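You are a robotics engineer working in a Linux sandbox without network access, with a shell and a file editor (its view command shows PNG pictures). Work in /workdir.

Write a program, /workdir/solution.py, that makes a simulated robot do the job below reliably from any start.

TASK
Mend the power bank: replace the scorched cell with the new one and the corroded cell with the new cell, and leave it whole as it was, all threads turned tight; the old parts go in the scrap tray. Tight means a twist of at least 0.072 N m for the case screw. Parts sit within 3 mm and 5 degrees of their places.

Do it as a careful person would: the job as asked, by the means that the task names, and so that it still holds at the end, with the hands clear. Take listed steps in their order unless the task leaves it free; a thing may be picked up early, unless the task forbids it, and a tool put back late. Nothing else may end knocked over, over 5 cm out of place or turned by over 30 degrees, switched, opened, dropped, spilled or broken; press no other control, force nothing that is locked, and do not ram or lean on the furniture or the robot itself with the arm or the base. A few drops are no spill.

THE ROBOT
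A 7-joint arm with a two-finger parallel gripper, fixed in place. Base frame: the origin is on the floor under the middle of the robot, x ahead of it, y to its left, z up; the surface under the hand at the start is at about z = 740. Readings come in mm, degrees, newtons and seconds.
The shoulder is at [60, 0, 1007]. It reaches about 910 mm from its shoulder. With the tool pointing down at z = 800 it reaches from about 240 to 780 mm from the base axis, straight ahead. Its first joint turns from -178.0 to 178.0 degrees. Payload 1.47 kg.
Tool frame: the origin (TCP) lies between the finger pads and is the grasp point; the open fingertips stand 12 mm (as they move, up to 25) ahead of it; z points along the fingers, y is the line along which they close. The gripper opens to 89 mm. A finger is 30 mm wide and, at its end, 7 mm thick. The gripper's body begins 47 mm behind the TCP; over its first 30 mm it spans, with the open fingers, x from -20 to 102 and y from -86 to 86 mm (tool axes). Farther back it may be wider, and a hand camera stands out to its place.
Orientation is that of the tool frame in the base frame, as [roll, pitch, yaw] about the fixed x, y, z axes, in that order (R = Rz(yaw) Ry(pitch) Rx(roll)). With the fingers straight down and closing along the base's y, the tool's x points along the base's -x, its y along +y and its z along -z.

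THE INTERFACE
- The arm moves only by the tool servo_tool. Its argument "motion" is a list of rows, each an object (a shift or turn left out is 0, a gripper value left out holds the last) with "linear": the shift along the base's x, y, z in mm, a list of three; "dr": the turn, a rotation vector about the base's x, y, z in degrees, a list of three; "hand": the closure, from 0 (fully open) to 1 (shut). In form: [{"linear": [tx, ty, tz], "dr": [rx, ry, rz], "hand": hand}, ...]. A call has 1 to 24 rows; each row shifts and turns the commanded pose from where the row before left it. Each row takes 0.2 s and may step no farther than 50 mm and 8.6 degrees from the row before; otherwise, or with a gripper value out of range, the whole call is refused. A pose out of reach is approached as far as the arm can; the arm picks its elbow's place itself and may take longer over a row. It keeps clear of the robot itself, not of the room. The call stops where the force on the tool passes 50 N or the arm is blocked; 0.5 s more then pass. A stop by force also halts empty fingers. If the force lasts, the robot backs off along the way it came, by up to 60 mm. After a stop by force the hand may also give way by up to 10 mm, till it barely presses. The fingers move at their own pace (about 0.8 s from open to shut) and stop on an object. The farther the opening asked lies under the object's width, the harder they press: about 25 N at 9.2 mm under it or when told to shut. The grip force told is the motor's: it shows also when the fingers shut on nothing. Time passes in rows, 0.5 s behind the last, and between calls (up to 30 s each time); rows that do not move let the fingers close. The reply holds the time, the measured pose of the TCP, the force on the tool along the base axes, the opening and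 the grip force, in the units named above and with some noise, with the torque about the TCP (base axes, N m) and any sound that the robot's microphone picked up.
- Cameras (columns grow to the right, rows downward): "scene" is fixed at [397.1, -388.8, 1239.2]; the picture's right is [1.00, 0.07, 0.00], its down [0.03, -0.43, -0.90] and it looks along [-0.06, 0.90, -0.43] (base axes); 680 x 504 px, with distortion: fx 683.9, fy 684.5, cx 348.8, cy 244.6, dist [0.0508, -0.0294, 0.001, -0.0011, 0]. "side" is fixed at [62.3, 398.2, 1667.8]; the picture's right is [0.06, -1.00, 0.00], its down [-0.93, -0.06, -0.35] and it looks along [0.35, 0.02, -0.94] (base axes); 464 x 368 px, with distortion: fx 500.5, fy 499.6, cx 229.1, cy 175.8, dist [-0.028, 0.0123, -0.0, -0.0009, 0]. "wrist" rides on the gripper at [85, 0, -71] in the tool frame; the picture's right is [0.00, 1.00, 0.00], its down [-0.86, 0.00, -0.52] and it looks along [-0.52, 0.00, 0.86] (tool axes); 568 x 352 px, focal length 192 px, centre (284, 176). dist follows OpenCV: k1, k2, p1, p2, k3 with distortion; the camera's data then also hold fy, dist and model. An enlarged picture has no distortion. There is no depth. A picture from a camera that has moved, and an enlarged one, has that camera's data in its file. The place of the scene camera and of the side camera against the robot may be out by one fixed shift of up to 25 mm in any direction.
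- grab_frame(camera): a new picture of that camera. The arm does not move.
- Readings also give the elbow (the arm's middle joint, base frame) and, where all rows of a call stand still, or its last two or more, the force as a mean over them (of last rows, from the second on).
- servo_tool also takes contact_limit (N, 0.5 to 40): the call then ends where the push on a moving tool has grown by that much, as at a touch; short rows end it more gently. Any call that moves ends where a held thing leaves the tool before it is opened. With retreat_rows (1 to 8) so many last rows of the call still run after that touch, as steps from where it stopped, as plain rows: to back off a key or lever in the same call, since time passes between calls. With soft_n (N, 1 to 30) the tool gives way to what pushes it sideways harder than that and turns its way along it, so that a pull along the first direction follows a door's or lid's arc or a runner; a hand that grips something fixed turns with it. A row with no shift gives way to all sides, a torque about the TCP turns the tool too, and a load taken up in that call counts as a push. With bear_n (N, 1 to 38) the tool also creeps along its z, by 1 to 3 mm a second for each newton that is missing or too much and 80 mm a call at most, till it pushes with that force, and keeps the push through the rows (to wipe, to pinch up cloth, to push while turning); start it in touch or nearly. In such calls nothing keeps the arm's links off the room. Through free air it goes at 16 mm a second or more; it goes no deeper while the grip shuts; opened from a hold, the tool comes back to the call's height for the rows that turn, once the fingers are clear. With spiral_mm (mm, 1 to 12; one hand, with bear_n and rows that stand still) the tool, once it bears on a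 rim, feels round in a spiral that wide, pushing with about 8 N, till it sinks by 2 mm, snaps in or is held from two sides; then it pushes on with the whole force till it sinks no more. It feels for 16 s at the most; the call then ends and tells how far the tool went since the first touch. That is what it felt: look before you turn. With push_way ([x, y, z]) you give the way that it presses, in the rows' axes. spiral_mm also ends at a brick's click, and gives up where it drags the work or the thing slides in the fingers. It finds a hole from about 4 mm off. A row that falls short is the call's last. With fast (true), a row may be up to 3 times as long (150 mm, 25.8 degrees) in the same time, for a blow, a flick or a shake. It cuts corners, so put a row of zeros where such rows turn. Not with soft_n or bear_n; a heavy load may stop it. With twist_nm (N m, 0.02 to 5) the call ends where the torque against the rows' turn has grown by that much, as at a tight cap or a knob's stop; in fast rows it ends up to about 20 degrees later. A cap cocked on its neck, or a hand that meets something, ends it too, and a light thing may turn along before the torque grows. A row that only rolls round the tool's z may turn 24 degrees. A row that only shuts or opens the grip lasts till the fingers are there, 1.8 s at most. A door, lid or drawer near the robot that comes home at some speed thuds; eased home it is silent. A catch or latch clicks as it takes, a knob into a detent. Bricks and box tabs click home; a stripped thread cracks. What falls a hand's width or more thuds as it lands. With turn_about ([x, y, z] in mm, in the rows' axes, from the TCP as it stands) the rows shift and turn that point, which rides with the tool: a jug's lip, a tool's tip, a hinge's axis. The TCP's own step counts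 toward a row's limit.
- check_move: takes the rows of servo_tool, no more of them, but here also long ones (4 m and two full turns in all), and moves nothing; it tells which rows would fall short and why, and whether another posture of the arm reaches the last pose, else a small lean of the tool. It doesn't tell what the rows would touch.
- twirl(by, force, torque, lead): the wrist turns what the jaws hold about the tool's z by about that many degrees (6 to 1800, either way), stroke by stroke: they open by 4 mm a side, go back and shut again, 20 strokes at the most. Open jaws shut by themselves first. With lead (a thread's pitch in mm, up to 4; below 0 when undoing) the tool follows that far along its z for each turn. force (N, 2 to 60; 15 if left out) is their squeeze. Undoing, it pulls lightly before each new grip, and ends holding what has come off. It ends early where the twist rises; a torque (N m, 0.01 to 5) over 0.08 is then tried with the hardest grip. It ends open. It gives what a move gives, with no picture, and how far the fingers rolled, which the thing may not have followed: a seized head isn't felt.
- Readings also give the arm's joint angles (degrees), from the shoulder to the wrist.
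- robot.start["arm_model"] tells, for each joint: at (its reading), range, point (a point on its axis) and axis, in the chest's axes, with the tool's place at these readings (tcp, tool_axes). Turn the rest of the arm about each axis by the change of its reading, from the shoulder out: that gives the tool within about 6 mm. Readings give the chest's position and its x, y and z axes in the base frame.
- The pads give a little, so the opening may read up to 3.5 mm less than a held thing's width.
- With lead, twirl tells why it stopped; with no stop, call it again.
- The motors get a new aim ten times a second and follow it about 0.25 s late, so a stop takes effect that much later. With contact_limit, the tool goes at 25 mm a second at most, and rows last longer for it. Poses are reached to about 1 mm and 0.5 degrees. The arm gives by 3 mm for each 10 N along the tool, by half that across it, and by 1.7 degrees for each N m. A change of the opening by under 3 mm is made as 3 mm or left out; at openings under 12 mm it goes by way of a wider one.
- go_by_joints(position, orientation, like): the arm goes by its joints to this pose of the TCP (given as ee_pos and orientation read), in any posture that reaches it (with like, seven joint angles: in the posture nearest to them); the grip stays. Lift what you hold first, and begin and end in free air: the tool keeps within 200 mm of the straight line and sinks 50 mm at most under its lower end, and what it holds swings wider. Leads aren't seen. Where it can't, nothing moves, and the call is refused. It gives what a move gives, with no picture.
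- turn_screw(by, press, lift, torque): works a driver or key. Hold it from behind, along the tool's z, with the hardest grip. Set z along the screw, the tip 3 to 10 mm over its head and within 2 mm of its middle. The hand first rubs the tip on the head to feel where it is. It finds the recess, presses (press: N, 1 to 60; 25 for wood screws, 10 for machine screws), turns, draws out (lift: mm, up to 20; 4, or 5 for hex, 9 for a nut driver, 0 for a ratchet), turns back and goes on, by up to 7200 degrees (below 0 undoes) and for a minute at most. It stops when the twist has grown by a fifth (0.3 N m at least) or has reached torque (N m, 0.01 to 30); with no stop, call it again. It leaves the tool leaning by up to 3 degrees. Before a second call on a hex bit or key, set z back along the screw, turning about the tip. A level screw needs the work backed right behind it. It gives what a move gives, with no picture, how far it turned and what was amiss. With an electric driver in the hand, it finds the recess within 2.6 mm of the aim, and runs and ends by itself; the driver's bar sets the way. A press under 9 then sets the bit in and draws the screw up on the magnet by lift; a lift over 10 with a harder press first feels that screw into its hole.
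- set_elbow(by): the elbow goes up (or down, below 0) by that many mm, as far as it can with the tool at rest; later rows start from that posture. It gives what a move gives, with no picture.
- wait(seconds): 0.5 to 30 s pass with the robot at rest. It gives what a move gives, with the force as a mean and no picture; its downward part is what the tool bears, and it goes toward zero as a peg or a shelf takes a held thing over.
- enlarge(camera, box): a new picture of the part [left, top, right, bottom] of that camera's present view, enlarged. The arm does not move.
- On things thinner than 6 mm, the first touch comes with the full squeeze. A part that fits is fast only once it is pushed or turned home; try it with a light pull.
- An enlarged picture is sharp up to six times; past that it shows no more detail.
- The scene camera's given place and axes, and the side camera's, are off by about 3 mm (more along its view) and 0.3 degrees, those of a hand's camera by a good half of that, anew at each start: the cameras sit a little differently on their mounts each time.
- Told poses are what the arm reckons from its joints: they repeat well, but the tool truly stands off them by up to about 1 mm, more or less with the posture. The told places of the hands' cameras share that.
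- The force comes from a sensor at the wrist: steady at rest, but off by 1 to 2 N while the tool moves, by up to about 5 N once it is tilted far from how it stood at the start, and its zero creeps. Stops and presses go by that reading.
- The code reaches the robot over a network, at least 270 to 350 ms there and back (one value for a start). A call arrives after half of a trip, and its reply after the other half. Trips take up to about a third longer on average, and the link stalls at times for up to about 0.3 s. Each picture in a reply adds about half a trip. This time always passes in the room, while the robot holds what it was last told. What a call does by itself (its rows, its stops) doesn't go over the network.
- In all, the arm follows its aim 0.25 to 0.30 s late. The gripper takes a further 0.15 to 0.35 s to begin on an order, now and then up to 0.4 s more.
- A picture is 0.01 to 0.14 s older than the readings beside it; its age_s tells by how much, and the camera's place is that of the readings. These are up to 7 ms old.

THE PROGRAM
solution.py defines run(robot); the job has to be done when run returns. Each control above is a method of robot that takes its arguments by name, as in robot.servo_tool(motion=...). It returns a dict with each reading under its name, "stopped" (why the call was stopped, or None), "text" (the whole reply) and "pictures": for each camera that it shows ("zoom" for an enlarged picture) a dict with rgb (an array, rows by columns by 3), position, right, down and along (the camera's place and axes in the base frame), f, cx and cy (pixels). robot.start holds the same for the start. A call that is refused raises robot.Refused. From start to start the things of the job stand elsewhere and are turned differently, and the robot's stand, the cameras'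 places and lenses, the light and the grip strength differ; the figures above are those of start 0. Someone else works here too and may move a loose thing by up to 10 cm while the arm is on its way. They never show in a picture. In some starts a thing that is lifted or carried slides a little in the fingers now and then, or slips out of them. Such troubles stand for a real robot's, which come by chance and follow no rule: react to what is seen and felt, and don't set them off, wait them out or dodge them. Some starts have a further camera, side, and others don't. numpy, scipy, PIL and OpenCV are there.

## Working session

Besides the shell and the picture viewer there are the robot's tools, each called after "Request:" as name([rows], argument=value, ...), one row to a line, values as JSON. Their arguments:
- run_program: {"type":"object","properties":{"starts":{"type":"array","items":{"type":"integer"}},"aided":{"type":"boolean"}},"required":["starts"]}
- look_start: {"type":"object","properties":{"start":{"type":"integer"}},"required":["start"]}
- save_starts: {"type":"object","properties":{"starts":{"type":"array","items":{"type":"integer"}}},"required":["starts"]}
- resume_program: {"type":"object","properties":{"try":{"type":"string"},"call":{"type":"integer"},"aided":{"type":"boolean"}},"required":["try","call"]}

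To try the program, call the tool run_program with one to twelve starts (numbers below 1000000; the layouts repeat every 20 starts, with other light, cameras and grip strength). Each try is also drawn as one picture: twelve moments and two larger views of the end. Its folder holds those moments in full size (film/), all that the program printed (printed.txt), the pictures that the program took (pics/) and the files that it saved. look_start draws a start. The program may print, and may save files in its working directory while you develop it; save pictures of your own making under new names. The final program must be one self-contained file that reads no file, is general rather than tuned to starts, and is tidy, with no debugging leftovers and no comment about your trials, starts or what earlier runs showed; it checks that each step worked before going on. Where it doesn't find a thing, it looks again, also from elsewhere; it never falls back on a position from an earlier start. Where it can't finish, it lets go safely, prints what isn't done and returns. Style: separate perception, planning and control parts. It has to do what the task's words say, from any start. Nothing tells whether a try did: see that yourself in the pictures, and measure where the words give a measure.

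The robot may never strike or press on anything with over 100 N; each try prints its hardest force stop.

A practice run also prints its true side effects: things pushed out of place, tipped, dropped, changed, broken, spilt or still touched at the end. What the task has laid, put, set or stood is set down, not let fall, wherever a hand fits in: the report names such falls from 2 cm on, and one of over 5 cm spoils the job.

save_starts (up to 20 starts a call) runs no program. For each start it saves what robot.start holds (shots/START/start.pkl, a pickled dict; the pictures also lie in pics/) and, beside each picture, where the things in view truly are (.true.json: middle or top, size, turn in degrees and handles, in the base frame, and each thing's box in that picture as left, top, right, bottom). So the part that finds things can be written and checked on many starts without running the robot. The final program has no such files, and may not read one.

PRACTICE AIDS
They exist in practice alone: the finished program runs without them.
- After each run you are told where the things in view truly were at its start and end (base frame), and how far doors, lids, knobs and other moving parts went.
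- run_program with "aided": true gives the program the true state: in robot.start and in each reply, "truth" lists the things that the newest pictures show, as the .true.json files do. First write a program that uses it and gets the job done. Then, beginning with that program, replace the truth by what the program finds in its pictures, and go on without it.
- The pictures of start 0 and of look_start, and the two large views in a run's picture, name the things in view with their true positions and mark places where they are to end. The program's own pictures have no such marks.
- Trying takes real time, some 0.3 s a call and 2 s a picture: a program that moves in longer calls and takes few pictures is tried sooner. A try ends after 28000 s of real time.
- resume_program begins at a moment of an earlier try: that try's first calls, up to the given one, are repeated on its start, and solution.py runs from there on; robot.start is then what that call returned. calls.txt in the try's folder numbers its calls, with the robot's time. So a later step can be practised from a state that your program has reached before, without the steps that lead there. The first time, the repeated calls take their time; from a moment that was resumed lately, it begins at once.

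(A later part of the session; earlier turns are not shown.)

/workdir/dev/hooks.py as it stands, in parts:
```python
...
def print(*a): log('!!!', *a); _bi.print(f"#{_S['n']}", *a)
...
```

View /workdir/runs/060_start204/film.png

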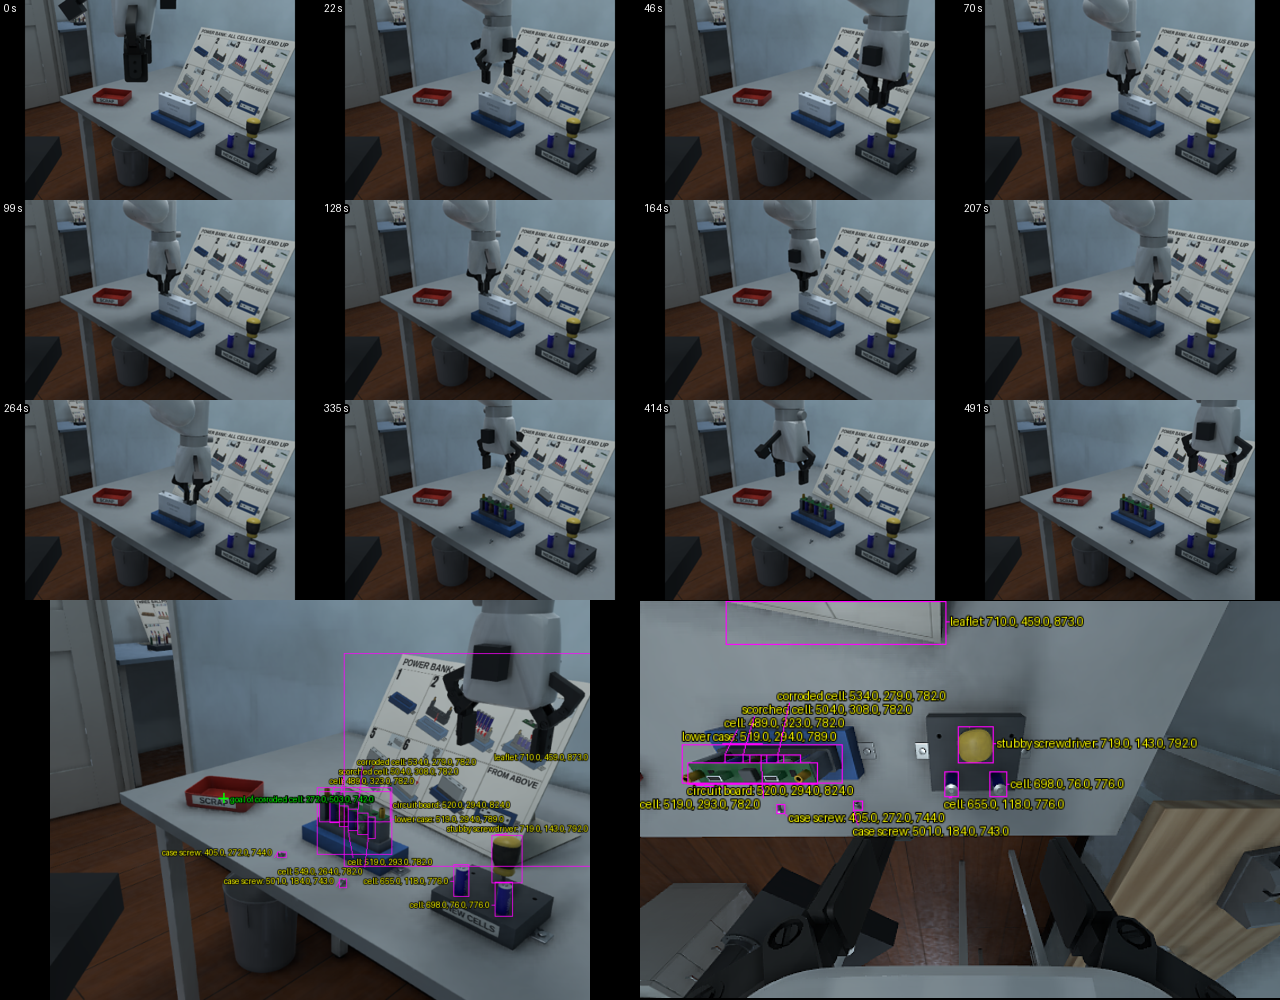

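```bash
cd /workdir && cat runs/060_start204/printed.txt; sed -n 135,175p runs/060_start204/calls.txt | cut -c1-260; ls runs/060_start204/pics | head -50; cat src/e_control.py
```

```text
The cover: it slipped out of the fingers.
Stopped: the cover is not to be found. Not done: opening the case, replacing the scorched cell, replacing the corroded cell, closing the case, tightening the screws, the last check.
135 308.8 s servo_tool
136 309.2 s grab_frame
137 310.7 s servo_tool
138 316.4 s servo_tool
139 320.0 s servo_tool
140 320.3 s grab_frame
141 321.8 s servo_tool
142 325.8 s servo_tool
143 326.1 s grab_frame
144 327.6 s servo_tool
145 331.6 s servo_tool
146 331.9 s grab_frame
147 334.7 s servo_tool
148 338.6 s servo_tool
149 339.1 s enlarge
150 340.6 s servo_tool
151 344.5 s servo_tool
152 344.9 s enlarge
153 346.4 s servo_tool
154 348.5 s servo_tool
155 352.9 s go_by_joints
156 356.4 s servo_tool
157 356.8 s enlarge
158 358.2 s servo_tool
159 362.2 s servo_tool
160 362.6 s enlarge
161 366.4 s servo_tool
162 370.3 s servo_tool
163 370.7 s enlarge
164 372.2 s servo_tool
165 377.9 s servo_tool
166 381.5 s servo_tool
167 381.9 s enlarge
168 383.5 s servo_tool
169 387.5 s servo_tool
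170 387.8 s enlarge
171 389.3 s servo_tool
172 393.3 s servo_tool
173 393.6 s enlarge
174 397.1 s servo_tool
175 401.1 s servo_tool
000_scene.json
000_scene.png
000_side.json
000_side.png
000_wrist.json
000_wrist.png
001_scene.json
001_scene.png
002_side.json
002_side.png
003_wrist.json
003_wrist.png
008_wrist.json
008_wrist.png
010_wrist.json
010_wrist.png
013_zoom.json
013_zoom.png
016_zoom.json
016_zoom.png
020_zoom.json
020_zoom.png
029_zoom.json
029_zoom.png
031_zoom.json
031_zoom.png
157_zoom.json
157_zoom.png
169_wrist.json
169_wrist.png
174_wrist.json
174_wrist.png
177_wrist.json
177_wrist.png
180_wrist.json
180_wrist.png
184_zoom.json
184_zoom.png
187_zoom.json
187_zoom.png
193_zoom.json
193_zoom.png
196_zoom.json
196_zoom.png
199_zoom.json
199_zoom.png
204_zoom.json
204_zoom.png
207_zoom.json
207_zoom.png
# ======================================================================================================================
# Control: the arm and its camera
# ======================================================================================================================

LOOKOUT = TABLE + 335  # TCP height at which the hand is over everything on the table
CLEAR = TABLE + 120    # height at which the empty hand passes over the parts and the screwdriver


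class Arm:
    """Moves the tool. tool is its measured pose, aim the pose that its last order stands for."""

    def __init__(self, robot):
        self.robot = robot
        self.holding = None
        self.read(robot.start)
        self.forget_aim()

    def read(self, reply):
        self.tool = Pose(reply['ee_pos'], Rotation.from_euler('xyz', reply['orientation'], degrees=True).as_matrix())
        self.gap = reply['finger_gap']
        self.force = np.array(reply['contact_force'])
        self.joints = reply['joint angles']
        self.wrist = self.joints[6]
        self.stopped = reply.get('stopped') or ''

    def call(self, name, **arguments):
        self.read(getattr(self.robot, name)(**arguments))
        if self.stopped:
            self.forget_aim()
        if self.holding and (self.gap < self.holding - 4 or 'left the tool' in self.stopped):
            self.holding = None
            raise Setback('it slipped out of the fingers')

    def forget_aim(self):
        self.aim, self.readings = self.tool, 1

    def learn_aim(self):
        """Averages the joints' sticking out of aim; in free air only."""
        if length(self.tool.p - self.aim.p) > 2.5:
            return self.forget_aim()
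        self.readings = min(self.readings + 1, 4)
        self.aim = Pose(self.aim.p + (self.tool.p - self.aim.p) / self.readings,
                        turn(turn_of(self.tool.R @ self.aim.R.T) / self.readings) @ self.aim.R)

    def follow(self, poses, gap=None, **options):
        """Runs one row for each pose. Returns whether it got through."""
        for first in range(0, len(poses), 24):
            rows = []
            for pose in poses[first:first + 24]:
                shift, spin = np.round(pose.p - self.aim.p, 1), np.round(turn_of(pose.R @ self.aim.R.T), 1)
                self.aim = Pose(self.aim.p + shift, turn(spin) @ self.aim.R)
                rows.append({'linear': shift.tolist(), 'dr': spin.tolist()})
            if gap is not None:
                rows[0]['hand'] = float(np.clip(1 - gap / WIDEST, 0, 1))
            self.call('servo_tool', motion=rows, **options)
            if self.stopped:
                return False
            if not self.tool.near(self.aim, 20, 15):
                self.forget_aim()
                raise Setback('the arm does not reach there')
        return True

    def travel(self, poses, gap=None, **options):
        """Follows the poses through free air."""
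        if not self.follow(poses, gap, **options):
            raise Setback('the hand met something on its way')
        self.learn_aim()

    def move(self, *goals, step=35.0, gap=None, **options):
        """Goes through the goals in straight lines, in free air."""
        poses, wrist = [self.aim], self.wrist
        for goal in goals:
            more, wrist = route(poses[-1], goal, wrist, step)
            poses += more + [goal]
        self.travel(poses[1:], gap, **options)

    def reach(self, *goals, **options):
        """Goes through the goals and checks that the tool has got to the last."""
        self.move(*goals, **options)
        if not self.tool.near(goals[-1], 3, 3):
            raise Setback('the arm does not reach there')

    def straighten(self):
        """Where the arm has wound itself up, takes it high over the bench and back to its plain posture."""
        heading = bearing(self.tool.p - SHOULDER)
        if max(abs(wrap(self.joints[0] - heading)), abs(self.joints[4])) > 60:
            home = SHOULDER + turn([0, 0, heading]) @ (400, 0, 95)
            self.move(drawn_in(Pose(within(self.aim.p, 480), self.aim.R).at_height(home[2])))
            with suppress(self.robot.Refused):
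                self.call('go_by_joints', position=home.tolist(), orientation=[180, 0, heading],
                          like=[heading, -10, 0, 100, 0, 80, 0])
            self.forget_aim()

    def go(self, goal, gap=None, height=CLEAR):
        """Takes the empty hand up, across and down to goal."""
        start, hand = self.aim, hand_points(0)
        if length((goal.p - start.p)[:2]) < 8 and length(turn_of(goal.R @ start.R.T)) < 5:
            return self.move(drawn_in(goal), gap=gap)
        below = max(pose.p[2] - pose(hand)[:, 2].min() for pose in (start, goal))
        top = max(height + below, min(goal.p[2], start.p[2]))
        if start.p[2] < top - 1:
            self.move(drawn_in(start.at_height(top)))
        self.straighten()
        self.move(drawn_in(goal.at_height(max(top, goal.p[2]))), drawn_in(goal), gap=gap)

    def rise(self, height, step=8.0):
        self.move(drawn_in(self.aim.raised(height)), step=step)

    def settle(self, goal, tolerance=0.3, tries=8):
        """Comes to rest at goal. The joints stick, so each new try begins with a short way up and out."""
        for k in range(tries):
            if length(self.tool.p - goal.p) < tolerance * (1 + k / tries):
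                break
            self.move(goal.shifted(turn([0, 0, 137 * k]) @ (2.5, 0, 3 + k % 3)), goal)

    def feel(self, depth, step=0.6):
        """Goes slowly down by this depth or till something pushes back. Returns whether something did."""
        return not self.follow(route(self.aim, self.aim.raised(-depth), self.wrist, step)[0], contact_limit=2.5)

    def spiral(self, width):
        """Bears lightly on what is under the tool and feels round till it sinks in."""
        self.call('servo_tool', motion=[{}] * 3, bear_n=5, spiral_mm=width, push_way=[0, 0, -1])
        self.forget_aim()

    def roll(self, angle, rise=0.0):
        """Turns the tool round its own axis, anticlockwise seen from above."""
        n = int(np.ceil(abs(angle) / 23.5))
        if not self.follow([self.aim.nudged((0, 0, -t * rise), (0, 0, -t * angle)) for t in np.arange(1, n + 1) / n]):
            raise Setback('the hand met something as it turned')

    def open(self, gap):
        self.holding = None
        self.call('servo_tool', motion=[{'hand': float(np.clip(1 - gap / WIDEST, 0, 1))}])

    def shut(self, width, tolerance=2.5):
        """Shuts the fingers on something of this width."""
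        self.open(0)
        if abs(self.gap - width) > tolerance:
            raise Setback(f'the fingers shut to {self.gap:.0f} mm, not to {width:.0f}')

    def grasp(self, width):
        """Shuts the fingers on a part and watches it from then on."""
        self.shut(width, 2.5 + width / 20)
        self.holding = self.gap

    def rest(self):
        self.call('wait', seconds=0.5)


class Eyes:
    """Takes pictures with the hand camera and knows how its told place, its mount and its colours are off."""

    SIZE, FOCAL = np.array([568.0, 352.0]), 192.0

    def __init__(self, arm):
        self.arm = arm
        self.errors, self.mount, self.white = [], np.zeros(6), None

    def view(self, picture):
        told, nominal = told_camera(picture), self.arm.tool * CAMERA
        self.errors.append([*(told.p - nominal.p), *turn_of(told.R @ nominal.R.T)])
        error = np.median(self.errors, axis=0)
        camera = Pose(told.p - error[:3], turn(-error[3:]) @ told.R)
        tool = camera * CAMERA.inv()
        return View(picture, camera.nudged(self.mount[:3], self.mount[3:]), self.white,
                    gripper_boxes(tool, self.arm.gap), tool)

    def wide(self):
        return self.view(self.arm.robot.grab_frame(camera='wrist')['pictures']['wrist'])

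    def close(self, points, margin=8.0):
        """A picture enlarged to the points."""
        local = (self.arm.tool * CAMERA).inv()(points).reshape(-1, 3)
        depth = np.maximum(local[:, 2:], 20)
        low = self.SIZE / 2 + self.FOCAL * ((local[:, :2] - margin) / depth).min(0)
        high = self.SIZE / 2 + self.FOCAL * ((local[:, :2] + margin) / depth).max(0)
        half = self.SIZE / 2 * np.clip(((high - low) / self.SIZE).max(), 1 / 6, 1)
        if half[0] > 0.45 * self.SIZE[0]:
            return self.wide()
        middle = np.clip((low + high) / 2, half, self.SIZE - half)
        reply = self.arm.robot.enlarge(camera='wrist', box=[*(middle - half).tolist(), *(middle + half).tolist()])
        return self.view(reply['pictures']['zoom'])

    def far(self):
        """New pictures of the fixed cameras."""
        robot = self.arm.robot
        pictures = [robot.grab_frame(camera=name)['pictures'][name]
                    for name in ('scene', 'side') if name in robot.start['pictures']]
        return [View(picture, told_camera(picture)) for picture in pictures]
```

```bash
cd /workdir && sed -n 118,137p runs/060_start204/calls.txt | cut -c1-260; ls runs/060_start204 runs/060_start204/film; cat dev/drops.py | head -40; cat dev/build.py; ls dev; cat dev/xs.py
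```

```text
118 270.7 s servo_tool
119 272.6 s servo_tool
120 277.1 s servo_tool
121 281.4 s servo_tool
122 283.0 s servo_tool
123 284.4 s servo_tool
124 288.4 s servo_tool
125 288.7 s enlarge
126 290.2 s servo_tool
127 293.5 s servo_tool
128 294.9 s servo_tool
129 296.6 s servo_tool
130 298.3 s servo_tool
131 302.0 s servo_tool
132 304.0 s servo_tool
133 305.6 s servo_tool
134 306.9 s servo_tool
135 308.8 s servo_tool
136 309.2 s grab_frame
137 310.7 s servo_tool
runs/060_start204:
calls.txt
film
film.png
pics
printed.txt
solution.py

runs/060_start204/film:
00_0s.png
01_22s.png
02_46s.png
03_70s.png
04_99s.png
05_128s.png
06_164s.png
07_207s.png
08_264s.png
09_335s.png
10_414s.png
11_491s.png
import sys,re,glob,os
# summary of each injected drop / setback
for d in sorted(glob.glob('/workdir/runs/'+sys.argv[1]+'*')):
    L=open(d+'/log.txt').read().split('\n'); print('==',os.path.basename(d)); last=None; pic=''
    for l in L:
        m=re.search(r'pic (v\d+)',l)
        if m: pic=m[1]
        s=None
        if l.startswith('DROP'): s=l
        elif l.startswith('!!!') and 'injected' not in l: s=l[:90]
        elif l.startswith('  > fallen'): s=re.sub(r'\[[\d., ]*\]$','',l)[:120]; 
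        if s:
            s=re.sub(r' +',' ',s); key=s[:14]
            if 'no way' in s: 
                if last=='noway': continue
                last='noway'
            elif 'fallen' in s and last=='noway': continue
            else: last=None
            print('  ',pic,s)
import sys,glob
src=''.join(open(f).read() for f in sorted(glob.glob('/workdir/src/*.py')))
open('/workdir/dev/sol.py','w').write(src)
if len(sys.argv)>1 and sys.argv[1]=='final': open('/workdir/solution.py','w').write(src)
elif len(sys.argv)>1: open('/workdir/solution.py','w').write(src+'\n\n'+open('/workdir/dev/hooks.py').read()+''.join('\n\n'+open(f).read() for f in sys.argv[2:]))
__pycache__
audit.py
build.py
core.py
drops.py
ed.py
hooks.py
lg.sh
lib.py
mont.py
show.py
sol.py
sol_old.py
util.py
x1.py
x10.py
x11.py
x12.py
x13.py
x2.py
x3.py
x4.py
x5.py
x6.py
x7.py
x8.py
x9.py
xs.py
def _cook(o):
    if isinstance(o, list): return [_cook(q) for q in o]
    if isinstance(o, tuple) and o and isinstance(o[0], str):
        if o[0] == 'Pose': return Pose(o[1], o[2])
        if o[0] == 'Box': return Box(_cook(o[1]), o[2], o[3])
        c = globals()[o[0]]; x = c.__new__(c); x.__dict__.update({k: _cook(v) for k, v in o[1].items()})
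        if o[0] != 'Bench':
            x.__dict__.setdefault('rested', x.pose); x.__dict__.setdefault('hunted', None)
            if x.__dict__.get('colour') in ('brown', 'teal'): x.colour = 'dull'
        return x
    return o
def scene(job, p, zoom=6, cam='scene'):
    robot = job.arm.robot
    pic = robot.grab_frame(camera=cam)['pictures'][cam]; v = _S.get(cam) or View(pic, told_camera(pic)); _S[cam] = v
    c = v.project(np.array(p)); h = v.size / 2 / zoom; c = np.clip(c, h, v.size - h)
    pic = robot.enlarge(camera=cam, box=[*(c - h).tolist(), *(c + h).tolist()])['pictures']['zoom']; z = View(pic, told_camera(pic))
    cv2.imwrite(z.name + '_scene.jpg', z.raw[:, :, ::-1].astype('uint8'))
def restore(robot, run, name):
    """A Job with the state of that picture; the arm is where the resumed call left it."""
    robot.start = dict(robot.start, **robot._r.wait(seconds=0.5)); job = Job(robot)
    robot.start['pictures'] = {'scene': 0, 'wrist': 0}
    d = _pickle.load(open(f'/workdir/runs/{run}/v{name:03d}.pkl', 'rb'))
    b = job.bench = _S['bench'] = _cook(d['bench']); b.table = _pickle.load(open(f'/workdir/runs/{run}/table.pkl', 'rb'))
    s = job.scout = Scout.__new__(Scout); s.arm, s.eyes, s.bench = job.arm, Eyes(job.arm), b
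    s.eyes.errors, s.eyes.mount, s.eyes.white = d['eyes']
    job.carrier = Carrier(s); job.carrier.held = _cook(d['held']); job.kinds = d['kinds']
    job.cover, job.board = b.parts[:2]; job.cells = b.parts[2:7]; job.spares = b.parts[7:9]; job.driver = b.parts[9]
    job.screws = Screws(job.carrier, job.cover, job.driver)
    if job.carrier.held: job.arm.holding = job.arm.gap
    return job
def _which(robot, table):
    """The entry of table whose key (x, y) is the tool's place."""
    p = np.array(robot._r.wait(seconds=0.5)['ee_pos'])
    return table[min(table, key=lambda k: length(p[:2] - k))]
def go_on(job, stage):
    """Continues the job from within a stage."""
    c, kinds = job.carrier, job.kinds
    def scrap(kind):
        old = job.cells[kinds.index(kind)]; old.colour = 'dull'; c.scrap(old, job.scrapped); job.scrapped.append(old)
    def mount(kind): c.mount(job.spares.pop(0), SOCKETS[kinds.index(kind)], SOCKET_FLOOR)
    steps = [('undo', job.screws.undo), ('parkcover', lambda: c.park(job.cover)), ('parkboard', lambda: c.park(job.board)),
             ('scrap1', lambda: scrap('scorched')), ('mount1', lambda: mount('scorched')),
             ('scrap2', lambda: (setattr(job.cells[kinds.index('corroded')], 'name', 'corroded cell'), scrap('corroded'))), ('mount2', lambda: mount('corroded')),
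             ('cells', lambda: job.scout.look_at_cells(lambda kinds: all(kind == 'good' for kind in kinds))),
             ('board', lambda: c.mount(job.board, 0, POST_TOP)), ('cover', lambda: c.mount(job.cover, 0, DECK)),
             ('doup', lambda: [job.screws.by_hand(x, -1, THREAD) for x in SCREWS]), ('drive', lambda: job.screws.with_driver(list(SCREWS), 1)), ('check', job.check)]
    names = [n for n, _ in steps]; first, _, last = stage.partition('-'); k = names.index(first)
    if k > 3: job.scrapped.append(job.cells[kinds.index('scorched')])
    if k > 4: job.spares.pop(0)
    if k > 5: job.scrapped.append(job.cells[kinds.index('corroded')])
    job.steps = steps[k:names.index(last or first) + 1]
    job.mend()
```

```bash
cd /workdir && grep -l "The cover: it slipped" runs/*/printed.txt | head -40; echo; grep -h "slipped" runs/0[3-6]*/printed.txt | sed 's/^[0-9. ]*//' | sort | uniq -c | sort -rn | head -20
```

```text
runs/060_start204/printed.txt

      1 The new cell: it slipped out of the fingers.
      1 The cover: it slipped out of the fingers.
      1 The corroded cell: it slipped out of the fingers.
      1 The board: it slipped out of the fingers.
      1 #786 The screwdriver: it slipped out of the fingers.
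      1 #707 The screwdriver: it slipped out of the fingers.
      1 #629 The screwdriver: it slipped out of the fingers.
      1 #468 The screwdriver: it slipped out of the fingers.
      1 #453 The screwdriver: it slipped out of the fingers.
      1 #444 The new cell: it slipped out of the fingers.
      1 #437 The screwdriver: it slipped out of the fingers.
      1 #419 The screwdriver: it slipped out of the fingers.
      1 #353 The new cell: it slipped out of the fingers.
      1 #245 The board: it slipped out of the fingers.
      1 #233 The new cell: it slipped out of the fingers.
      1 #212 The new cell: it slipped out of the fingers.
      1 #190 The new cell: it slipped out of the fingers.
      1 #189 The new cell: it slipped out of the fingers.
      1 #183 The scorched cell: it slipped out of the fingers.
      1 #173 The scorched cell: it slipped out of the fingers.
```

```bash
cd /workdir && cp solution.py tmp/final_060.py && rm -rf src_060 && cp -r src src_060 && cat dev/hooks.py && cat src/c_finders.py
```

```text
import sys as _sys, pickle as _pickle, time as _time, os as _os, traceback as _tb, builtins as _bi
np.set_printoptions(suppress=True, precision=2, linewidth=220)
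_LOG = open('log.txt', 'a'); _S = {'n': 0, 'pic': 0, 'job': None, 't': 0}
def log(*a): _bi.print(*a, file=_LOG, flush=True)
def print(*a): log('!!!', *a); _bi.print(f"#{_S['n']}", *a)
def _frame():
    return _S['bench'].fixture if 'bench' in _S else Pose()
def loc(p):
    if isinstance(p, Pose):
        q = _frame().inv() * p; up = q.R[:, 2] * np.sign(q.R[2, 2])
        return f"{np.round(q.p, 2)} y{q.yaw:.1f} t{np.round(np.degrees(np.arcsin(np.clip(up[:2], -1, 1))), 1)}"
    return np.round(_frame().inv()(p), 2)
def _who(skip=2):
    f = _sys._getframe(skip); names = []
    while f and len(names) < 12:
        if not f.f_code.co_name.startswith(('_', '<')): names.append(f.f_code.co_name)
        f = f.f_back
    names = [n for n in names if n not in ('call', 'follow', 'run', 'fit_pose', 'mend', 'travel', 'move', 'view', 'close', 'wide', 'step', 'persist')]
    return '<'.join(names[:3])
class _Robot:
    def __init__(s, r): s._r = r; s.start = r.start; s.Refused = r.Refused
    def __getattr__(s, name):
        def _call(**k):
            r = getattr(s._r, name)(**k); _S['n'] += 1
            known = {'stopped','text','t','ee_pos','orientation','contact_force','ft_torque','finger_gap','grip_force','joint angles','elbow',"joints allow a turn about the tool's z of",'chest position','chest axes','truth','pictures', 'mean force'}
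            if 'ee_pos' in r and name not in ('grab_frame', 'enlarge'):
                tool = Pose(r['ee_pos'], Rotation.from_euler('xyz', r['orientation'], degrees=True).as_matrix()); _S['t'] = r['t']
                log(f"#{_S['n']} {r['t']:.0f}s {_who()}", loc(tool), 'F', np.round(_frame().R.T @ r['contact_force'], 1), 'T', np.round(_frame().R.T @ r['ft_torque'], 3).tolist(), 'g', r['finger_gap'], r['grip_force'], 'q7', round(r['joint angles'][6]), 'q', [round(r['joint angles'][k]) for k in (0, 2, 4)],
                    ('STOP ' + r['stopped'][:100]) if r['stopped'] else '', {a: b for a, b in r.items() if a not in known and not a.startswith('stopped')} or '')
                if name == 'turn_screw': log('   text:', r['text'].split('ee_pos')[0][:300].replace('\n', ' | '), '...', r['text'][-200:].replace('\n', ' | '))
            elif name == 'check_move': log(f"#{_S['n']} check", r['text'][:200].replace('\n', ' '))
            _S['reply'] = r
            return r
        return _call
def _raw(o):
    if isinstance(o, Pose): return ('Pose', o.p, o.R)
    if isinstance(o, Box): return ('Box', _raw(o.pose), o.low, o.high)
    if isinstance(o, (Part, Bench)): return (type(o).__name__, {k: _raw(v) for k, v in o.__dict__.items() if k != 'table' or _S.get('table')})
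    if isinstance(o, list): return [_raw(q) for q in o]
    return o
_view_init = View.__init__
def _vi(self, picture, camera, white=None, boxes=(), tool=None):
    _view_init(self, picture, camera, white, boxes, tool); _S['pic'] += 1; self.name = f"v{_S['pic']:03d}"
    j = _S['job']; c = j and j.carrier; e = j and j.scout and j.scout.eyes
    if 'bench' in _S and _S['bench'].table and not _os.path.exists('table.pkl'): _pickle.dump(_S['bench'].table, open('table.pkl', 'wb'))
    _pickle.dump(dict(picture=dict(picture), camera=_raw(camera), white=white, boxes=_raw(list(boxes)), tool=_raw(tool), bench=_raw(_S.get('bench')), held=_raw(c and c.held), who=_who(), n=_S['n'],
                      eyes=e and (e.errors, e.mount, e.white), kinds=j and j.kinds), open(self.name + '.pkl', 'wb'))
    log(f"  #{_S['n']} pic", self.name, _who(), 'f', round(self.f))
View.__init__ = _vi
_fit0 = fit
def fit(place, sigma, reaches):
    x, share = _fit0(place, sigma, reaches); ims = {}
    if _who().startswith(('find_held', 'find_fallen')): _S.setdefault('shares', []).append(round(share, 2)); return x, share
    for view, camera, pose, outline, boxes in place(x):
        im = ims.setdefault(view.name, np.clip(view.rgb * 150, 0, 255).astype(np.uint8)[:, :, ::-1].copy())
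        P = pose(outline.points)
        for p in view.project(P[view.shows(P, boxes)], camera): cv2.circle(im, tuple(np.round(p * 16).astype(int)), 8, (0, 0, 255), -1, cv2.LINE_AA, 4)
    for n, im in ims.items(): cv2.imwrite(f"{n}_{_who().split('<')[0]}.jpg", im)
    log('  fit', _who(), list(ims), 'x', x, 'share %.2f' % share)
    return x, share
_search0 = search
def search(views, *a, **k):
    r = _search0(views, *a, **k); log('  search', _who(), views[0].name, [(round(s, 2), loc(p)) for s, p in r]); return r
_job_init, _bench_init = Job.__init__, Bench.__init__
def _ji(self, robot): _S['job'] = self; _job_init(self, robot)
def _bi_(self, f): _S['bench'] = self; _bench_init(self, f)
Job.__init__, Bench.__init__ = _ji, _bi_
def truth(*names):
    r = _S['job'].arm.robot._r.grab_frame(camera='scene'); _S['n'] += 1
    for t in r.get('truth', []):
        if 'centre' in t and any(n in t['name'] for n in names): log('   TRUTH', t['name'], loc(t['centre']), t['size'], t['yaw'], t['tilt'], t['foot_top_z'])
_run0 = run
def run(robot):
    try: _run0(_Robot(robot))
    except Exception: log(_tb.format_exc()); _bi.print(_tb.format_exc()[-600:])
    log('END', _S['t'])
    if 'bench' in _S:
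        for p in _S['bench'].parts: log('   part', p.name, np.round(p.middle, 1), loc(p.pose))
def _spy(name):
    f = globals()[name]
    def _g(*a, **k):
        r = f(*a, **k); show = lambda r: loc(r) if isinstance(r, Pose) else ('hold', np.round(r.tool.p, 1), round(r.tool.tilt)) if isinstance(r, Hold) else [show(q) for q in r] if isinstance(r, (list, tuple)) else r
        log('  >', name, show(r)); return r
    globals()[name] = _g
for _n in ('cell_kinds', 'find_cap', 'find_tip', 'choose_hold', 'find_resting', 'find_tray', 'find_case'): _spy(_n)
def _draw(view, part, pose, tag):
    im = np.clip(view.rgb * 150, 0, 255).astype(np.uint8)[:, :, ::-1].copy()
    if pose:
        P = pose(part.outline(pose.inv()(view.camera.p)).points)
        for p in view.project(P[view.shows(P)]): cv2.circle(im, tuple(np.round(p * 16).astype(int)), 8, (0, 0, 255), -1, cv2.LINE_AA, 4)
    cv2.imwrite(f"{view.name}_{tag}.jpg", im)
_held0, _fallen0 = find_held, find_fallen
def find_held(view, part, held, boxes):
    _S['shares'] = []; r = _held0(view, part, held, boxes); _draw(view, part, r and view.tool * r, 'held')
    log('  > held', r and (loc(view.tool * r), 'moved %.1f' % np.abs(part.skin(r) - part.skin(held)).max()), sorted(_S['shares'])[-3:]); return r
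def find_fallen(views, part, near, bench):
    _S['shares'] = []; r = _fallen0(views, part, near, bench)
    for v in views: _draw(v, part, r, 'fallen')
    log('  > fallen', r and (loc(r), np.round(r((0, 0, part.height / 2))).tolist(), np.round(_frame().R.T @ r.R[:, 2], 2).tolist()), _S['shares']); return r
def _spyspots(cls):
    f = cls.spots
    def _g(part, *a):
        r = f(part, *a); log('  > spots', [(round(s, 2), np.round(loc(p((0, 0, part.height / 2)))).tolist()) for s, p in r[:3]]); return r
    cls.spots = _g
_spyspots(Part); _spyspots(Cover)
def _spym(cls, name):
    f = getattr(cls, name)
    def _g(self, *a, **k):
        r = f(self, *a, **k); log('  >', name, r); return r
    setattr(cls, name, _g)
_spym(Screws, 'height')
# ======================================================================================================================
# Perception: the bench
# ======================================================================================================================

LEVEL = 0.02  # sigma of what a thing's support does not let change


def fixture_candidates(views):
    """Places that look like the blue fixture in far pictures, the likeliest first."""
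    places = [place for view in views for place in search(
        [view], (*SHOULDER[:2], TABLE + 18), 800, 'blue', *slab(FIXTURE_HALF, 40), 6.0, range(0, 180, 15), 2)]
    backed = [(sum(s for s, other in places if length(other.p - pose.p) < 70) + score, pose) for score, pose in places]
    chosen = []
    for score, pose in sorted(backed, key=lambda place: -place[0]):
        if score > 0.2 and all(length(other.p - pose.p) > 100 for other in chosen):
            chosen.append(pose)
    return chosen


def fixture_outline(eye):
    return rectangle((0, 0, FIXTURE_TOP), FIXTURE_HALF, 'blue', 2, 3).facing(eye, False)


def closed_bank(frame):
    return [Box.upright(frame, np.add(COVER_HALF, 1.5), COVER_TOP + 1, FIXTURE_TOP - 5)]


def find_fixture(view, near):
    """The bank's frame from a picture taken above it, with y away from the robot, or None."""
    (score, pose), = search([view], (*near[:2], TABLE + FIXTURE_TOP), 200, 'blue', *slab(FIXTURE_HALF, 12, (78, 22)))
    if score < 0.4:
        return None
    frame = pose.at_height(TABLE).along(bearing(pose.p - SHOULDER) - 90)
    frame, share = fit_pose([view], frame, fixture_outline, (9, 9, LEVEL, LEVEL, LEVEL, 5), (8, 5, 4),
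                            boxes=closed_bank(frame))
    return Pose.level(frame.p, frame.yaw) if share > 0.5 else None


def table_white(view, frame):
    """The colour of the bare table round the fixture."""
    points = frame(rectangle((0, 0, 0), np.add(FIXTURE_HALF, 45), 'any', step=4).points)
    return np.median(view.colours(view.project(points[view.shows(points)]), view.raw), axis=0)


def bare_table(view, frame, radius=380, step=5.0):
    """Points on the table round the frame, and for each the distance to the nearest place that is not bare."""
    points, rgb, seen = view.from_above(frame.p, radius, step)
    light = rgb.mean(-1)
    bare = seen & (light > 0.62) & (np.ptp(rgb, axis=-1) < 0.13 * light)
    return points, step * cv2.distanceTransform(np.pad(bare, 1).astype('uint8'), cv2.DIST_L2, 5)[1:-1, 1:-1]


def calibrate(views, cameras, frame, height_sigma):
    """Fits the hand camera's mount, the fixture and the case together, to pictures from several sides.

    Returns the mount's error, the fixture's frame, the case's frame and the share of edges met.
    """
    outlines = [fixture_outline(frame.inv()(camera.p)) for camera in cameras]
    top = Cover.outline(None)

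    def frames(x):
        fixture = frame.nudged(x[6:9], (0, 0, x[9]))
        return fixture, fixture.nudged((x[10], x[11], 0), (0, 0, x[12]))

    def place(x):
        fixture, case = frames(x)
        placed = []
        for view, camera, outline in zip(views, cameras, outlines):
            camera = camera.nudged(x[:3], x[3:6])
            placed += [(view, camera, fixture, outline, closed_bank(case)), (view, camera, case.raised(DECK), top, ())]
        return placed

    x, share = fit(place, (2, 2, 2, 0.6, 0.3, 0.3, 4, 4, height_sigma, 1, 1, 1, 0.5), (6, 4, 2, 1, 0.6))
    return (x[:6], *frames(x), share)


def standoff_outline(eye):
    return joined(circle((x, 0, STANDOFF_TOP), STANDOFF_RADIUS, 'yellow').facing(eye, False)
                  + circle((x, 0, STANDOFF_TOP), 2.3, 'dark', 16)
                  + flanks((x, 0, POST_TOP + 3), 12, STANDOFF_RADIUS, eye, 'yellow', 1.5) for x in SCREWS)


def find_case(view, near):
    """The open case's frame by its two brass standoffs, or None."""
    case, share = fit_pose([view], near, standoff_outline, (1, 1, LEVEL, LEVEL, LEVEL, 0.5), (2.5, 1.5, 1, 0.6))
    return Pose.level(case.p, case.yaw) if share > 0.4 else None


def spot_holder(view, frame):
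    """Roughly where the block with the new cells is, by the yellow cap of the screwdriver in it, or None."""
    (score, pose), = search([view], frame((0, 0, DRIVER_LENGTH - 7)), 380, 'yellow', *slab((14, 14), 16), 4.0, [0])
    return Pose(pose.p, frame.R).at_height(frame.p[2]) if score > 0.4 else None


def find_holder(view, near):
    """The block's frame from a picture taken above it, turned as nearly as can be like near, or None."""
    def outline(eye):
        return rectangle((0, 0, HOLDER_TOP), HOLDER_HALF, 'dark', 2, 3).facing(eye, False)

    (_, pose), = search([view], near((0, 0, HOLDER_TOP)), 55, 'dark', *slab(HOLDER_HALF, 6, (54, 44)))
    pose, share = fit_pose([view], pose.at_height(near.p[2]), outline, (5, 5, LEVEL, LEVEL, LEVEL, 3), (6, 4, 2, 1))
    return Pose.level(pose.p, pose.yaw).along(near.yaw) if share > 0.7 else None


def find_tray(view, near, radius):
    """The red tray's frame, at near or within radius of it and turned as nearly as can be like it, or None."""
    def outline(eye):
        """The far sides of its rim and, from close by, where the hand may hide those, the near sides of its foot."""
        rim, foot = (rectangle((0, 0, z), TRAY_HALF, 'red', 12, 3) for z in (TRAY_TOP, 0))
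        return rim.facing(eye, False) + foot.facing(eye) if eye[2] < 220 else rim.facing(eye, False)

    (score, spot), = search([view], near((0, 0, 0.8 * TRAY_TOP)), radius, 'red', *slab(TRAY_HALF, 15), 3.0)
    fits = [fit_pose([view], guess, outline, (8, 8, LEVEL, LEVEL, LEVEL, 6), (10, 7, 4, 2))
            for guess in (near, spot.at_height(near.p[2]))]
    pose, share = max(fits, key=lambda fit: fit[1])
    return Pose.level(pose.p, pose.yaw).along(near.yaw) if score > 0.2 and share > 0.7 else None


def find_cap(view, near, yaw):
    """The middle of the screwdriver's cap from above, turned so that y crosses its flats, near to this yaw."""
    points, rgb, seen = view.from_above(near, 32, 0.25)
    count, labels, stats, _ = cv2.connectedComponentsWithStats(((evidence(rgb, 'yellow') > 0.5) & seen).astype('uint8'))
    if count < 2 or not 700 < stats[1:, cv2.CC_STAT_AREA].max() * 0.25 ** 2 < 1400:
        return None
    cap = points[labels == 1 + stats[1:, cv2.CC_STAT_AREA].argmax()]
    across = min(yaw + np.arange(-45, 45), key=lambda a: np.ptp(cap @ turn([0, 0, a])[:, 1]))
    local = cap @ turn([0, 0, across])
    return Pose.level(turn([0, 0, across]) @ (local.min(0) + local.max(0)) / 2, across)


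def find_tip(view, near):
    """The held screwdriver's tip, seen against something light, at the z of near. Both are in the tool's frame."""
    axis = np.arange(-16, 16, 0.1)
    points = np.stack(np.meshgrid(axis, axis, [0.0]), -1)[:, :, 0] + near
    light = view.colours(view.project(view.tool(points))).mean(-1)
    dark = (light < 0.55 * np.percentile(light, 80)) & view.shows(view.tool(points.reshape(-1, 3))).reshape(light.shape)
    count, labels, stats, _ = cv2.connectedComponentsWithStats(dark.astype('uint8'))
    blades = [points[labels == k] for k in range(1, count)
              if stats[k, cv2.CC_STAT_AREA] > 800 and 45 < stats[k, cv2.CC_STAT_HEIGHT] < 95 and k not in labels[:, -1]]
    if not blades:
        return None
    blade = min(blades, key=lambda blade: abs(blade[:, 1].mean() - near[1]))
    end = blade[:, 0].max()
    return np.array([end - 0.8, blade[blade[:, 0] > end - 5, 1].mean(), near[2]])


# ======================================================================================================================
# Perception: the loose parts
# ======================================================================================================================

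CELL_COLOURS = {'good': 'navy', 'scorched': 'brown', 'corroded': 'teal'}


class Part:
    """A loose part: its shape, its looks and where it is thought to be.

    Its colour shows at its marks and not at its blanks. rested is where it was last picked up or put down,
    and hunted the pose at which it was last seen from four sides.
    """

    half = height = colour = marks = blanks = None
    reaches = (4.0, 2.5, 1.5, 1.0, 0.7)

    def __init__(self, name, pose):
        self.name, self.pose, self.rested, self.hunted, self.lost = name, pose, pose, None, False

    def boxes(self, pose):
        return [Box.upright(pose, self.half, self.height)]

    def skin(self, pose, step=1e3):
        return np.vstack([box.skin(step) for box in self.boxes(pose)])

    @property
    def middle(self):
        return self.pose((0, 0, self.height / 2))

    def sits_at(self, place):
        return length(self.pose.p - place.p) < 2 and self.pose.stands(3)

    def patches(self, eye):
        return self.marks

    def shown(self, view, pose, boxes, colour):
        """From 0 to 1: how much of a colour a picture shows on it at this pose."""
        points = pose(self.patches(pose.inv()(view.camera.p)))
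        points = points[view.shows(points, boxes)]
        return float(evidence(view.colours(view.project(points)), colour).mean()) if len(points) else 0.0

    def looks_right(self, view, pose, boxes):
        return self.shown(view, pose, boxes, self.colour) > 0.25

    def spots(self, views, near, bench, radius, step):
        """Where it seems to be by its colour, in pictures from several sides: (score, pose), the likeliest first."""
        def borne(pose):
            skin = self.skin(pose, 10)
            return skin[:, 2].min() < TABLE + 12 or min(box.distance(skin).min() for box in boxes) < 8

        boxes = bench.boxes(self)
        alike = [box for other in bench.parts if other is not self and self.colour in (other.colour, 'dull')
                 for box in other.boxes(other.pose)]
        cloud = Cloud(views, near, radius, step, self.colour, boxes + bench.backdrop(), alike)
        spots = cloud.match(self.marks, self.blanks, self.skin(Pose()))
        return sorted(((score - 0.3 * (not borne(pose)), pose) for score, pose in spots), key=lambda spot: -spot[0])

    def attitudes(self, pose):
        """Poses that its colour alone does not tell from this one."""
        middle = self.marks.mean(0)
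        return [Pose.pointing(pose(middle), pose.R[:, 0]).nudged((0, 0, 0), (roll, 0, 0)).nudged(-middle)
                for roll in (0, 12, -12, 25, -25, 40, -40, 60, -60, 90, -90)]


class Cover(Part):
    half, height, colour = COVER_HALF, COVER_HEIGHT, 'black'
    marks = np.array([(s * PORT + x, 0, COVER_HEIGHT) for s in (-1, 1) for x in (-3, 0, 3)])

    def boxes(self, pose):
        heads = [Box.upright(pose.nudged((x, 0, 0)), (HEAD_WIDTH / 2,) * 2, COVER_HEIGHT + HEAD_HEIGHT + THREAD)
                 for x in SCREWS]
        return super().boxes(pose) + heads

    def spots(self, views, near, bench, radius, step):
        """It is as grey as the table, so it is only known standing, by the two ports in its top."""
        def pattern(x, y):
            beyond = np.maximum(np.abs(np.abs(x) - PORT) - PORT_HALF[0], np.abs(y) - PORT_HALF[1])
            return 1.0 * (beyond < -0.5) - ((beyond > 3) & (np.abs(x) < 50) & (np.abs(y) < 12))

        top = (*near[:2], bench.fixture.p[2] + COVER_HEIGHT)
        fits = [fit_pose(views, pose.raised(-COVER_HEIGHT), self.outline, (3, 3, LEVEL, LEVEL, LEVEL, 3), self.reaches)
                for _, pose in search(views, top, radius, 'black', pattern, 52, step / 2, count=6)]
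        return sorted(((share, pose) for pose, share in fits), key=lambda spot: -spot[0])

    @staticmethod
    def outline(eye):
        ports = joined(rectangle((s * PORT, 0, COVER_HEIGHT), PORT_HALF, 'dark', 0.8, 1) for s in (-1, 1))
        return ports + rectangle((0, 0, COVER_HEIGHT), COVER_HALF, 'any', 5, 3)


class Board(Part):
    half, height, colour = BOARD_HALF, BOARD_HEIGHT, 'green'
    marks = np.array(list(product(range(-63, 64, 6), (-9.5, 9.5), [BOARD_THICKNESS])))
    blanks = rectangle((0, 0, BOARD_THICKNESS), np.add(BOARD_HALF, 7), 'any', step=12).points

    @staticmethod
    def outline(eye):
        edge = rectangle((0, 0, BOARD_THICKNESS), BOARD_HALF, 'green', 1.5, 3)
        near = ((edge.outward * (eye - edge.points)).sum(1) > 0)[:, None]
        holes = joined(circle((x, 0, BOARD_THICKNESS), BOARD_HOLE, np.negative(CUES['green']), 16) for x in SCREWS)
        outline = Outline(edge.points - near * BOARD_THICKNESS * UP, *edge.parts()[1:]) + holes.facing(eye)
        for x, half in ((-PORT, (PORT_WIDTH / 2, 4)), (0, (COIL_WIDTH / 2,) * 2), (PORT, (PORT_WIDTH / 2, 4))):
            outline = outline[~Box.upright(Pose((x, 0, 0)), half, BOARD_HEIGHT).hides(eye, outline.points)]
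        return outline


class Rod(Part):
    """A part that is round about its z."""

    def attitudes(self, pose):
        """Poses that its colour alone hardly tells from this one: reversed, slid lengthwise and down on the table."""
        middle = self.marks.mean(0)
        poses = [Pose.rod(pose(middle), way * pose.R[:, 2]).nudged(shift * UP - middle)
                 for way, shift in ((1, 0), (-1, 0), (1, 6), (1, -6))]
        if pose.tilt > 60:
            radius = np.abs(self.skin(Pose())[:, 0]).max()
            low = Pose.rod(pose(middle), pose.R[:, 2] * [1, 1, 0]).at_height(TABLE + radius)
            poses += [low.nudged((0, aside, 0) - middle) for aside in (0, 4, -4)]
        return poses


class Cell(Rod):
    """A cell, with z towards its plus end. The old ones are dull, and take on the colour of what is round them."""

    half, height = (CELL_RADIUS, CELL_RADIUS), CELL_LENGTH
    marks = rings(4.5, np.linspace(6, CELL_LENGTH - 6, 10))
    blanks = np.vstack([rings(14, (12, 32, 52), 6), rings(3, (-6, CELL_LENGTH + 6))])

    def __init__(self, name, pose):
        super().__init__(name, pose)
        self.colour = 'navy'

    def looks_right(self, view, pose, boxes):
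        return self.colour == 'dull' or super().looks_right(view, pose, boxes)

    @staticmethod
    def outline(eye):
        outline = flanks((0, 0, 2), CELL_SHOULDER - 4, CELL_RADIUS, eye, 'any', 1.5)
        for z, way in ((CELL_SHOULDER, 1), (CELL_HEM, -1)):
            rim = circle((0, 0, z), CELL_RADIUS, 'any', 40)
            outline += rim if way * (eye[2] - z) > 0 else rim.facing(eye)
        return outline

    def patches(self, eye, heights=range(4, 62, 2), step=15):
        ways = [turn([0, 0, angle]) @ unit(eye * [1, 1, 0]) for angle in range(-60, 61, step)]
        return np.array([CELL_RADIUS * way + z * UP for z in heights for way in ways])

    def polarity(self, view, pose, boxes):
        """Above 0 if the print lies as it should: the plus sign and the text's start, not their mirror images."""
        heights = np.concatenate([np.arange(56.5, 60.5, 0.5), np.arange(10.5, 14.5, 0.5)])
        contrast, seen = [], True
        for zs in (heights, CELL_HEM + CELL_SHOULDER - heights):
            points = pose(self.patches(pose.inv()(view.camera.p), zs, 3))
            red = view.colours(view.project(points))[:, 0].reshape(len(zs), -1)
            contrast.append(np.maximum(red - gaussian_filter1d(red, 8, axis=1), 0))
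            seen = seen & view.shows(points, boxes).reshape(red.shape)
        return float(np.mean((contrast[0] - contrast[1]) * seen))


class Driver(Rod):
    """The screwdriver, in a frame at its tip with z up its shank and y across two flats of its handle."""

    half, height, colour = (SHANK_RADIUS, SHANK_RADIUS), DRIVER_LENGTH, 'yellow'
    reaches = (8.0, 6.0, 4.0, 2.5, 1.6)
    marks = rings(7, (COLLAR - 8, COLLAR - 4, CAP + 2, CAP + 5))
    blanks = np.vstack([rings(25, (COLLAR - 6, CAP + 3), 6), rings(4, (SHANK_LENGTH - 12, 70, DRIVER_LENGTH + 10))])

    def boxes(self, pose):
        return [Box.upright(pose, self.half, SHANK_LENGTH),
                Box.upright(pose, (HANDLE_WIDTH / 2,) * 2, DRIVER_LENGTH, SHANK_LENGTH)]

    @staticmethod
    def outline(eye):
        across = 0.5 * unit(np.cross(UP, eye))
        outline = (segment(-across, across, -UP, 'dark', 0.08) + flanks((0, 0, 4), 24, SHANK_RADIUS, eye, 'any', 1.5)
                   + flanks((0, 0, CAP - 18), 18, HANDLE_WIDTH / 2 + 0.4, eye, 'any', 1.5))
        for z, radius, way in ((COLLAR, COLLAR_RADIUS, UP), (CAP, HANDLE_WIDTH / 2 + 0.4, -UP)):
            seam = circle((0, 0, z), radius, 'any', 48).facing(eye)
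            outline += Outline(seam.points, seam.tangents, way, 'yellow')
        return outline

    def looks_right(self, view, pose, boxes):
        return True

    def attitudes(self, pose):
        """Standing, it hides its collar: so it may also stand or lean under the yellow that was found."""
        ways = [UP] + [turn([0, 0, yaw]) @ turn([15, 0, 0]) @ UP for yaw in range(0, 360, 60)]
        cap = max(pose([(0, 0, COLLAR - 6), (0, 0, CAP + 3)]), key=lambda end: end[2])
        standing = [Pose.rod(cap, way).nudged((0, 0, -CAP)).at_height(TABLE) for way in ways]
        return super().attitudes(pose) + standing


class Bench:
    """What is known of the things on the table."""

    def __init__(self, fixture):
        self.fixture = self.case = fixture
        self.holder = self.tray = self.table = None
        self.parts = []

    def add(self, part):
        self.parts.append(part)
        return part

    def socket(self, x):
        return self.case.nudged((x, 0, SOCKET_FLOOR))

    def boxes(self, without=None):
        boxes = [Box.upright(self.fixture, FIXTURE_HALF, FIXTURE_TOP), Box.upright(self.case, CASE_HALF, DECK),
                 Box.upright(self.holder, HOLDER_HALF, HOLDER_TOP), Box.upright(self.tray, TRAY_HALF, TRAY_FLOOR)]
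        for frame, (a, _) in ((self.fixture, FIXTURE_HALF), (self.holder, HOLDER_HALF)):
            boxes.append(Box.upright(frame, (a + LUG[0], LUG[1]), LUG[2]))
        for s, x in zip((-1, 1), SCREWS):
            post, (a, b) = self.case.nudged((x, 0, 0)), TRAY_HALF
            boxes += [Box.upright(post, POST_HALF, POST_TOP), Box.upright(post, (STANDOFF_RADIUS,) * 2, STANDOFF_TOP),
                      Box.upright(self.tray.nudged((s * (a - 2), 0, 0)), (2, b), TRAY_TOP),
                      Box.upright(self.tray.nudged((0, s * (b - 2), 0)), (a, 2), TRAY_TOP)]
        return boxes + [box for part in self.parts if part is not without for box in part.boxes(part.pose)]

    def backdrop(self):
        """Steps that cover the leaflet, which leans back behind the fixture and beside the tray."""
        tray = self.fixture.inv()(self.tray.p)
        left = tray[0] + 150 if tray[1] > 40 else -450
        return [Box(self.fixture, (left, 110 + 22 * k, 0), (450, 400, 53 * (k + 1))) for k in range(5)]

    def on_table(self, pose):
        return pose.stands() and abs(pose.p[2] - self.fixture.p[2]) < 3

    def in_tray(self, part):
        x, y, z = self.tray.inv()(part.middle)
        return abs(x) < TRAY_HALF[0] - 5 and abs(y) < TRAY_HALF[1] - 5 and z < TRAY_FLOOR + part.height / 2 + 3


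def cell_kinds(view, bench):
    """What stands in each socket, seen from the side: 'good', 'scorched', 'corroded' or None."""
    deck, kinds = [Box.upright(bench.case, CASE_HALF, DECK + 4)], []
    for x in SOCKETS:
        cell = Cell('cell', bench.socket(x))
        shares = {kind: cell.shown(view, cell.pose, deck, colour) for kind, colour in CELL_COLOURS.items()}
        kind = max(shares, key=shares.get)
        kinds.append(kind if shares[kind] > 0.25 else None)
    return kinds


def find_resting(views, part, near, boxes):
    """The pose of a part that rests about at near, or None."""
    spin = LEVEL if isinstance(part, Cell) and near.tilt < 45 else 3
    pose, share = fit_pose(views, near, part.outline, (4, 4, LEVEL, LEVEL, LEVEL, spin), part.reaches,
                           Pose(near((0, 0, part.height / 2))), boxes)
    fits = share > (0.82 if len(views) == 1 else 0.74)
    return pose if fits and any(part.looks_right(view, pose, boxes) for view in views) else None


def find_fallen(views, part, near, bench):
    """The pose of a part that lies in any way near a point, from close pictures of several sides, or None."""
    boxes, middle = bench.boxes(part), part.marks.mean(0)
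    score, rough = part.spots(views, near, bench, 90, 2.0)[0]
    sigma = (3, 3, 3, 5, 5, LEVEL if isinstance(part, Rod) else 5)
    fits = [fit_pose(views, guess, part.outline, sigma, part.reaches, guess.nudged(middle), boxes)
            for guess in part.attitudes(rough)]
    pose, share = max(fits, key=lambda fit: fit[1])
    if score < 0.4 or share < 0.65:
        return None
    if not isinstance(part, Rod):
        pose = pose.along(part.pose.yaw)
    if isinstance(part, Cell) and sum(part.polarity(view, pose, boxes) for view in views) < 0:
        pose = pose.nudged((0, 0, CELL_HEM + CELL_SHOULDER), (180, 0, 0))
    if bench.on_table(pose):
        flat = Pose.level(pose.p, bench.fixture.yaw if isinstance(part, Rod) else pose.yaw)
        return find_resting(views, part, flat.at_height(bench.fixture.p[2]), boxes) or pose
    return pose


def find_held(view, part, held, boxes):
    """A held part's pose in the tool's frame, or None. From held it may have slid down and swung between the pads."""
    pads, fits = view.tool.nudged((0, 0, 12)), []
    for drop, swing in product((0, 5, 10, 15, 20), (0, 7, -7, 15, -15)):
        guess = (view.tool * held).swung(swing * pads.R[:, 1], pads.p).raised(-drop)
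        pose, share = fit_pose([view], guess, part.outline, (1.5, 0.2, 3, 0.2, 2, 0.2), part.reaches, pads, boxes)
        if share > 0.75 and part.looks_right(view, pose, boxes):
            fits.append((share - 0.001 * drop - 0.002 * abs(swing), view.tool.inv() * pose))
    return max(fits, key=lambda fit: fit[0])[1] if fits else None
```

```bash
cd /workdir && cat > solution.py <<'EOF'
import cv2, numpy as np
def run(robot):
    s = robot.start
    print({k: s[k] for k in ('t', 'ee_pos', 'orientation', 'finger_gap', 'grip_force', 'contact_force', 'stopped') if k in s})
    print(s.get('text', '')[:600])
    r = robot.enlarge(camera='scene', box=[200, 150, 540, 402])
    cv2.imwrite('a.png', r['pictures']['zoom']['rgb'][:, :, ::-1])
EOF
```

```text
(no output)
```

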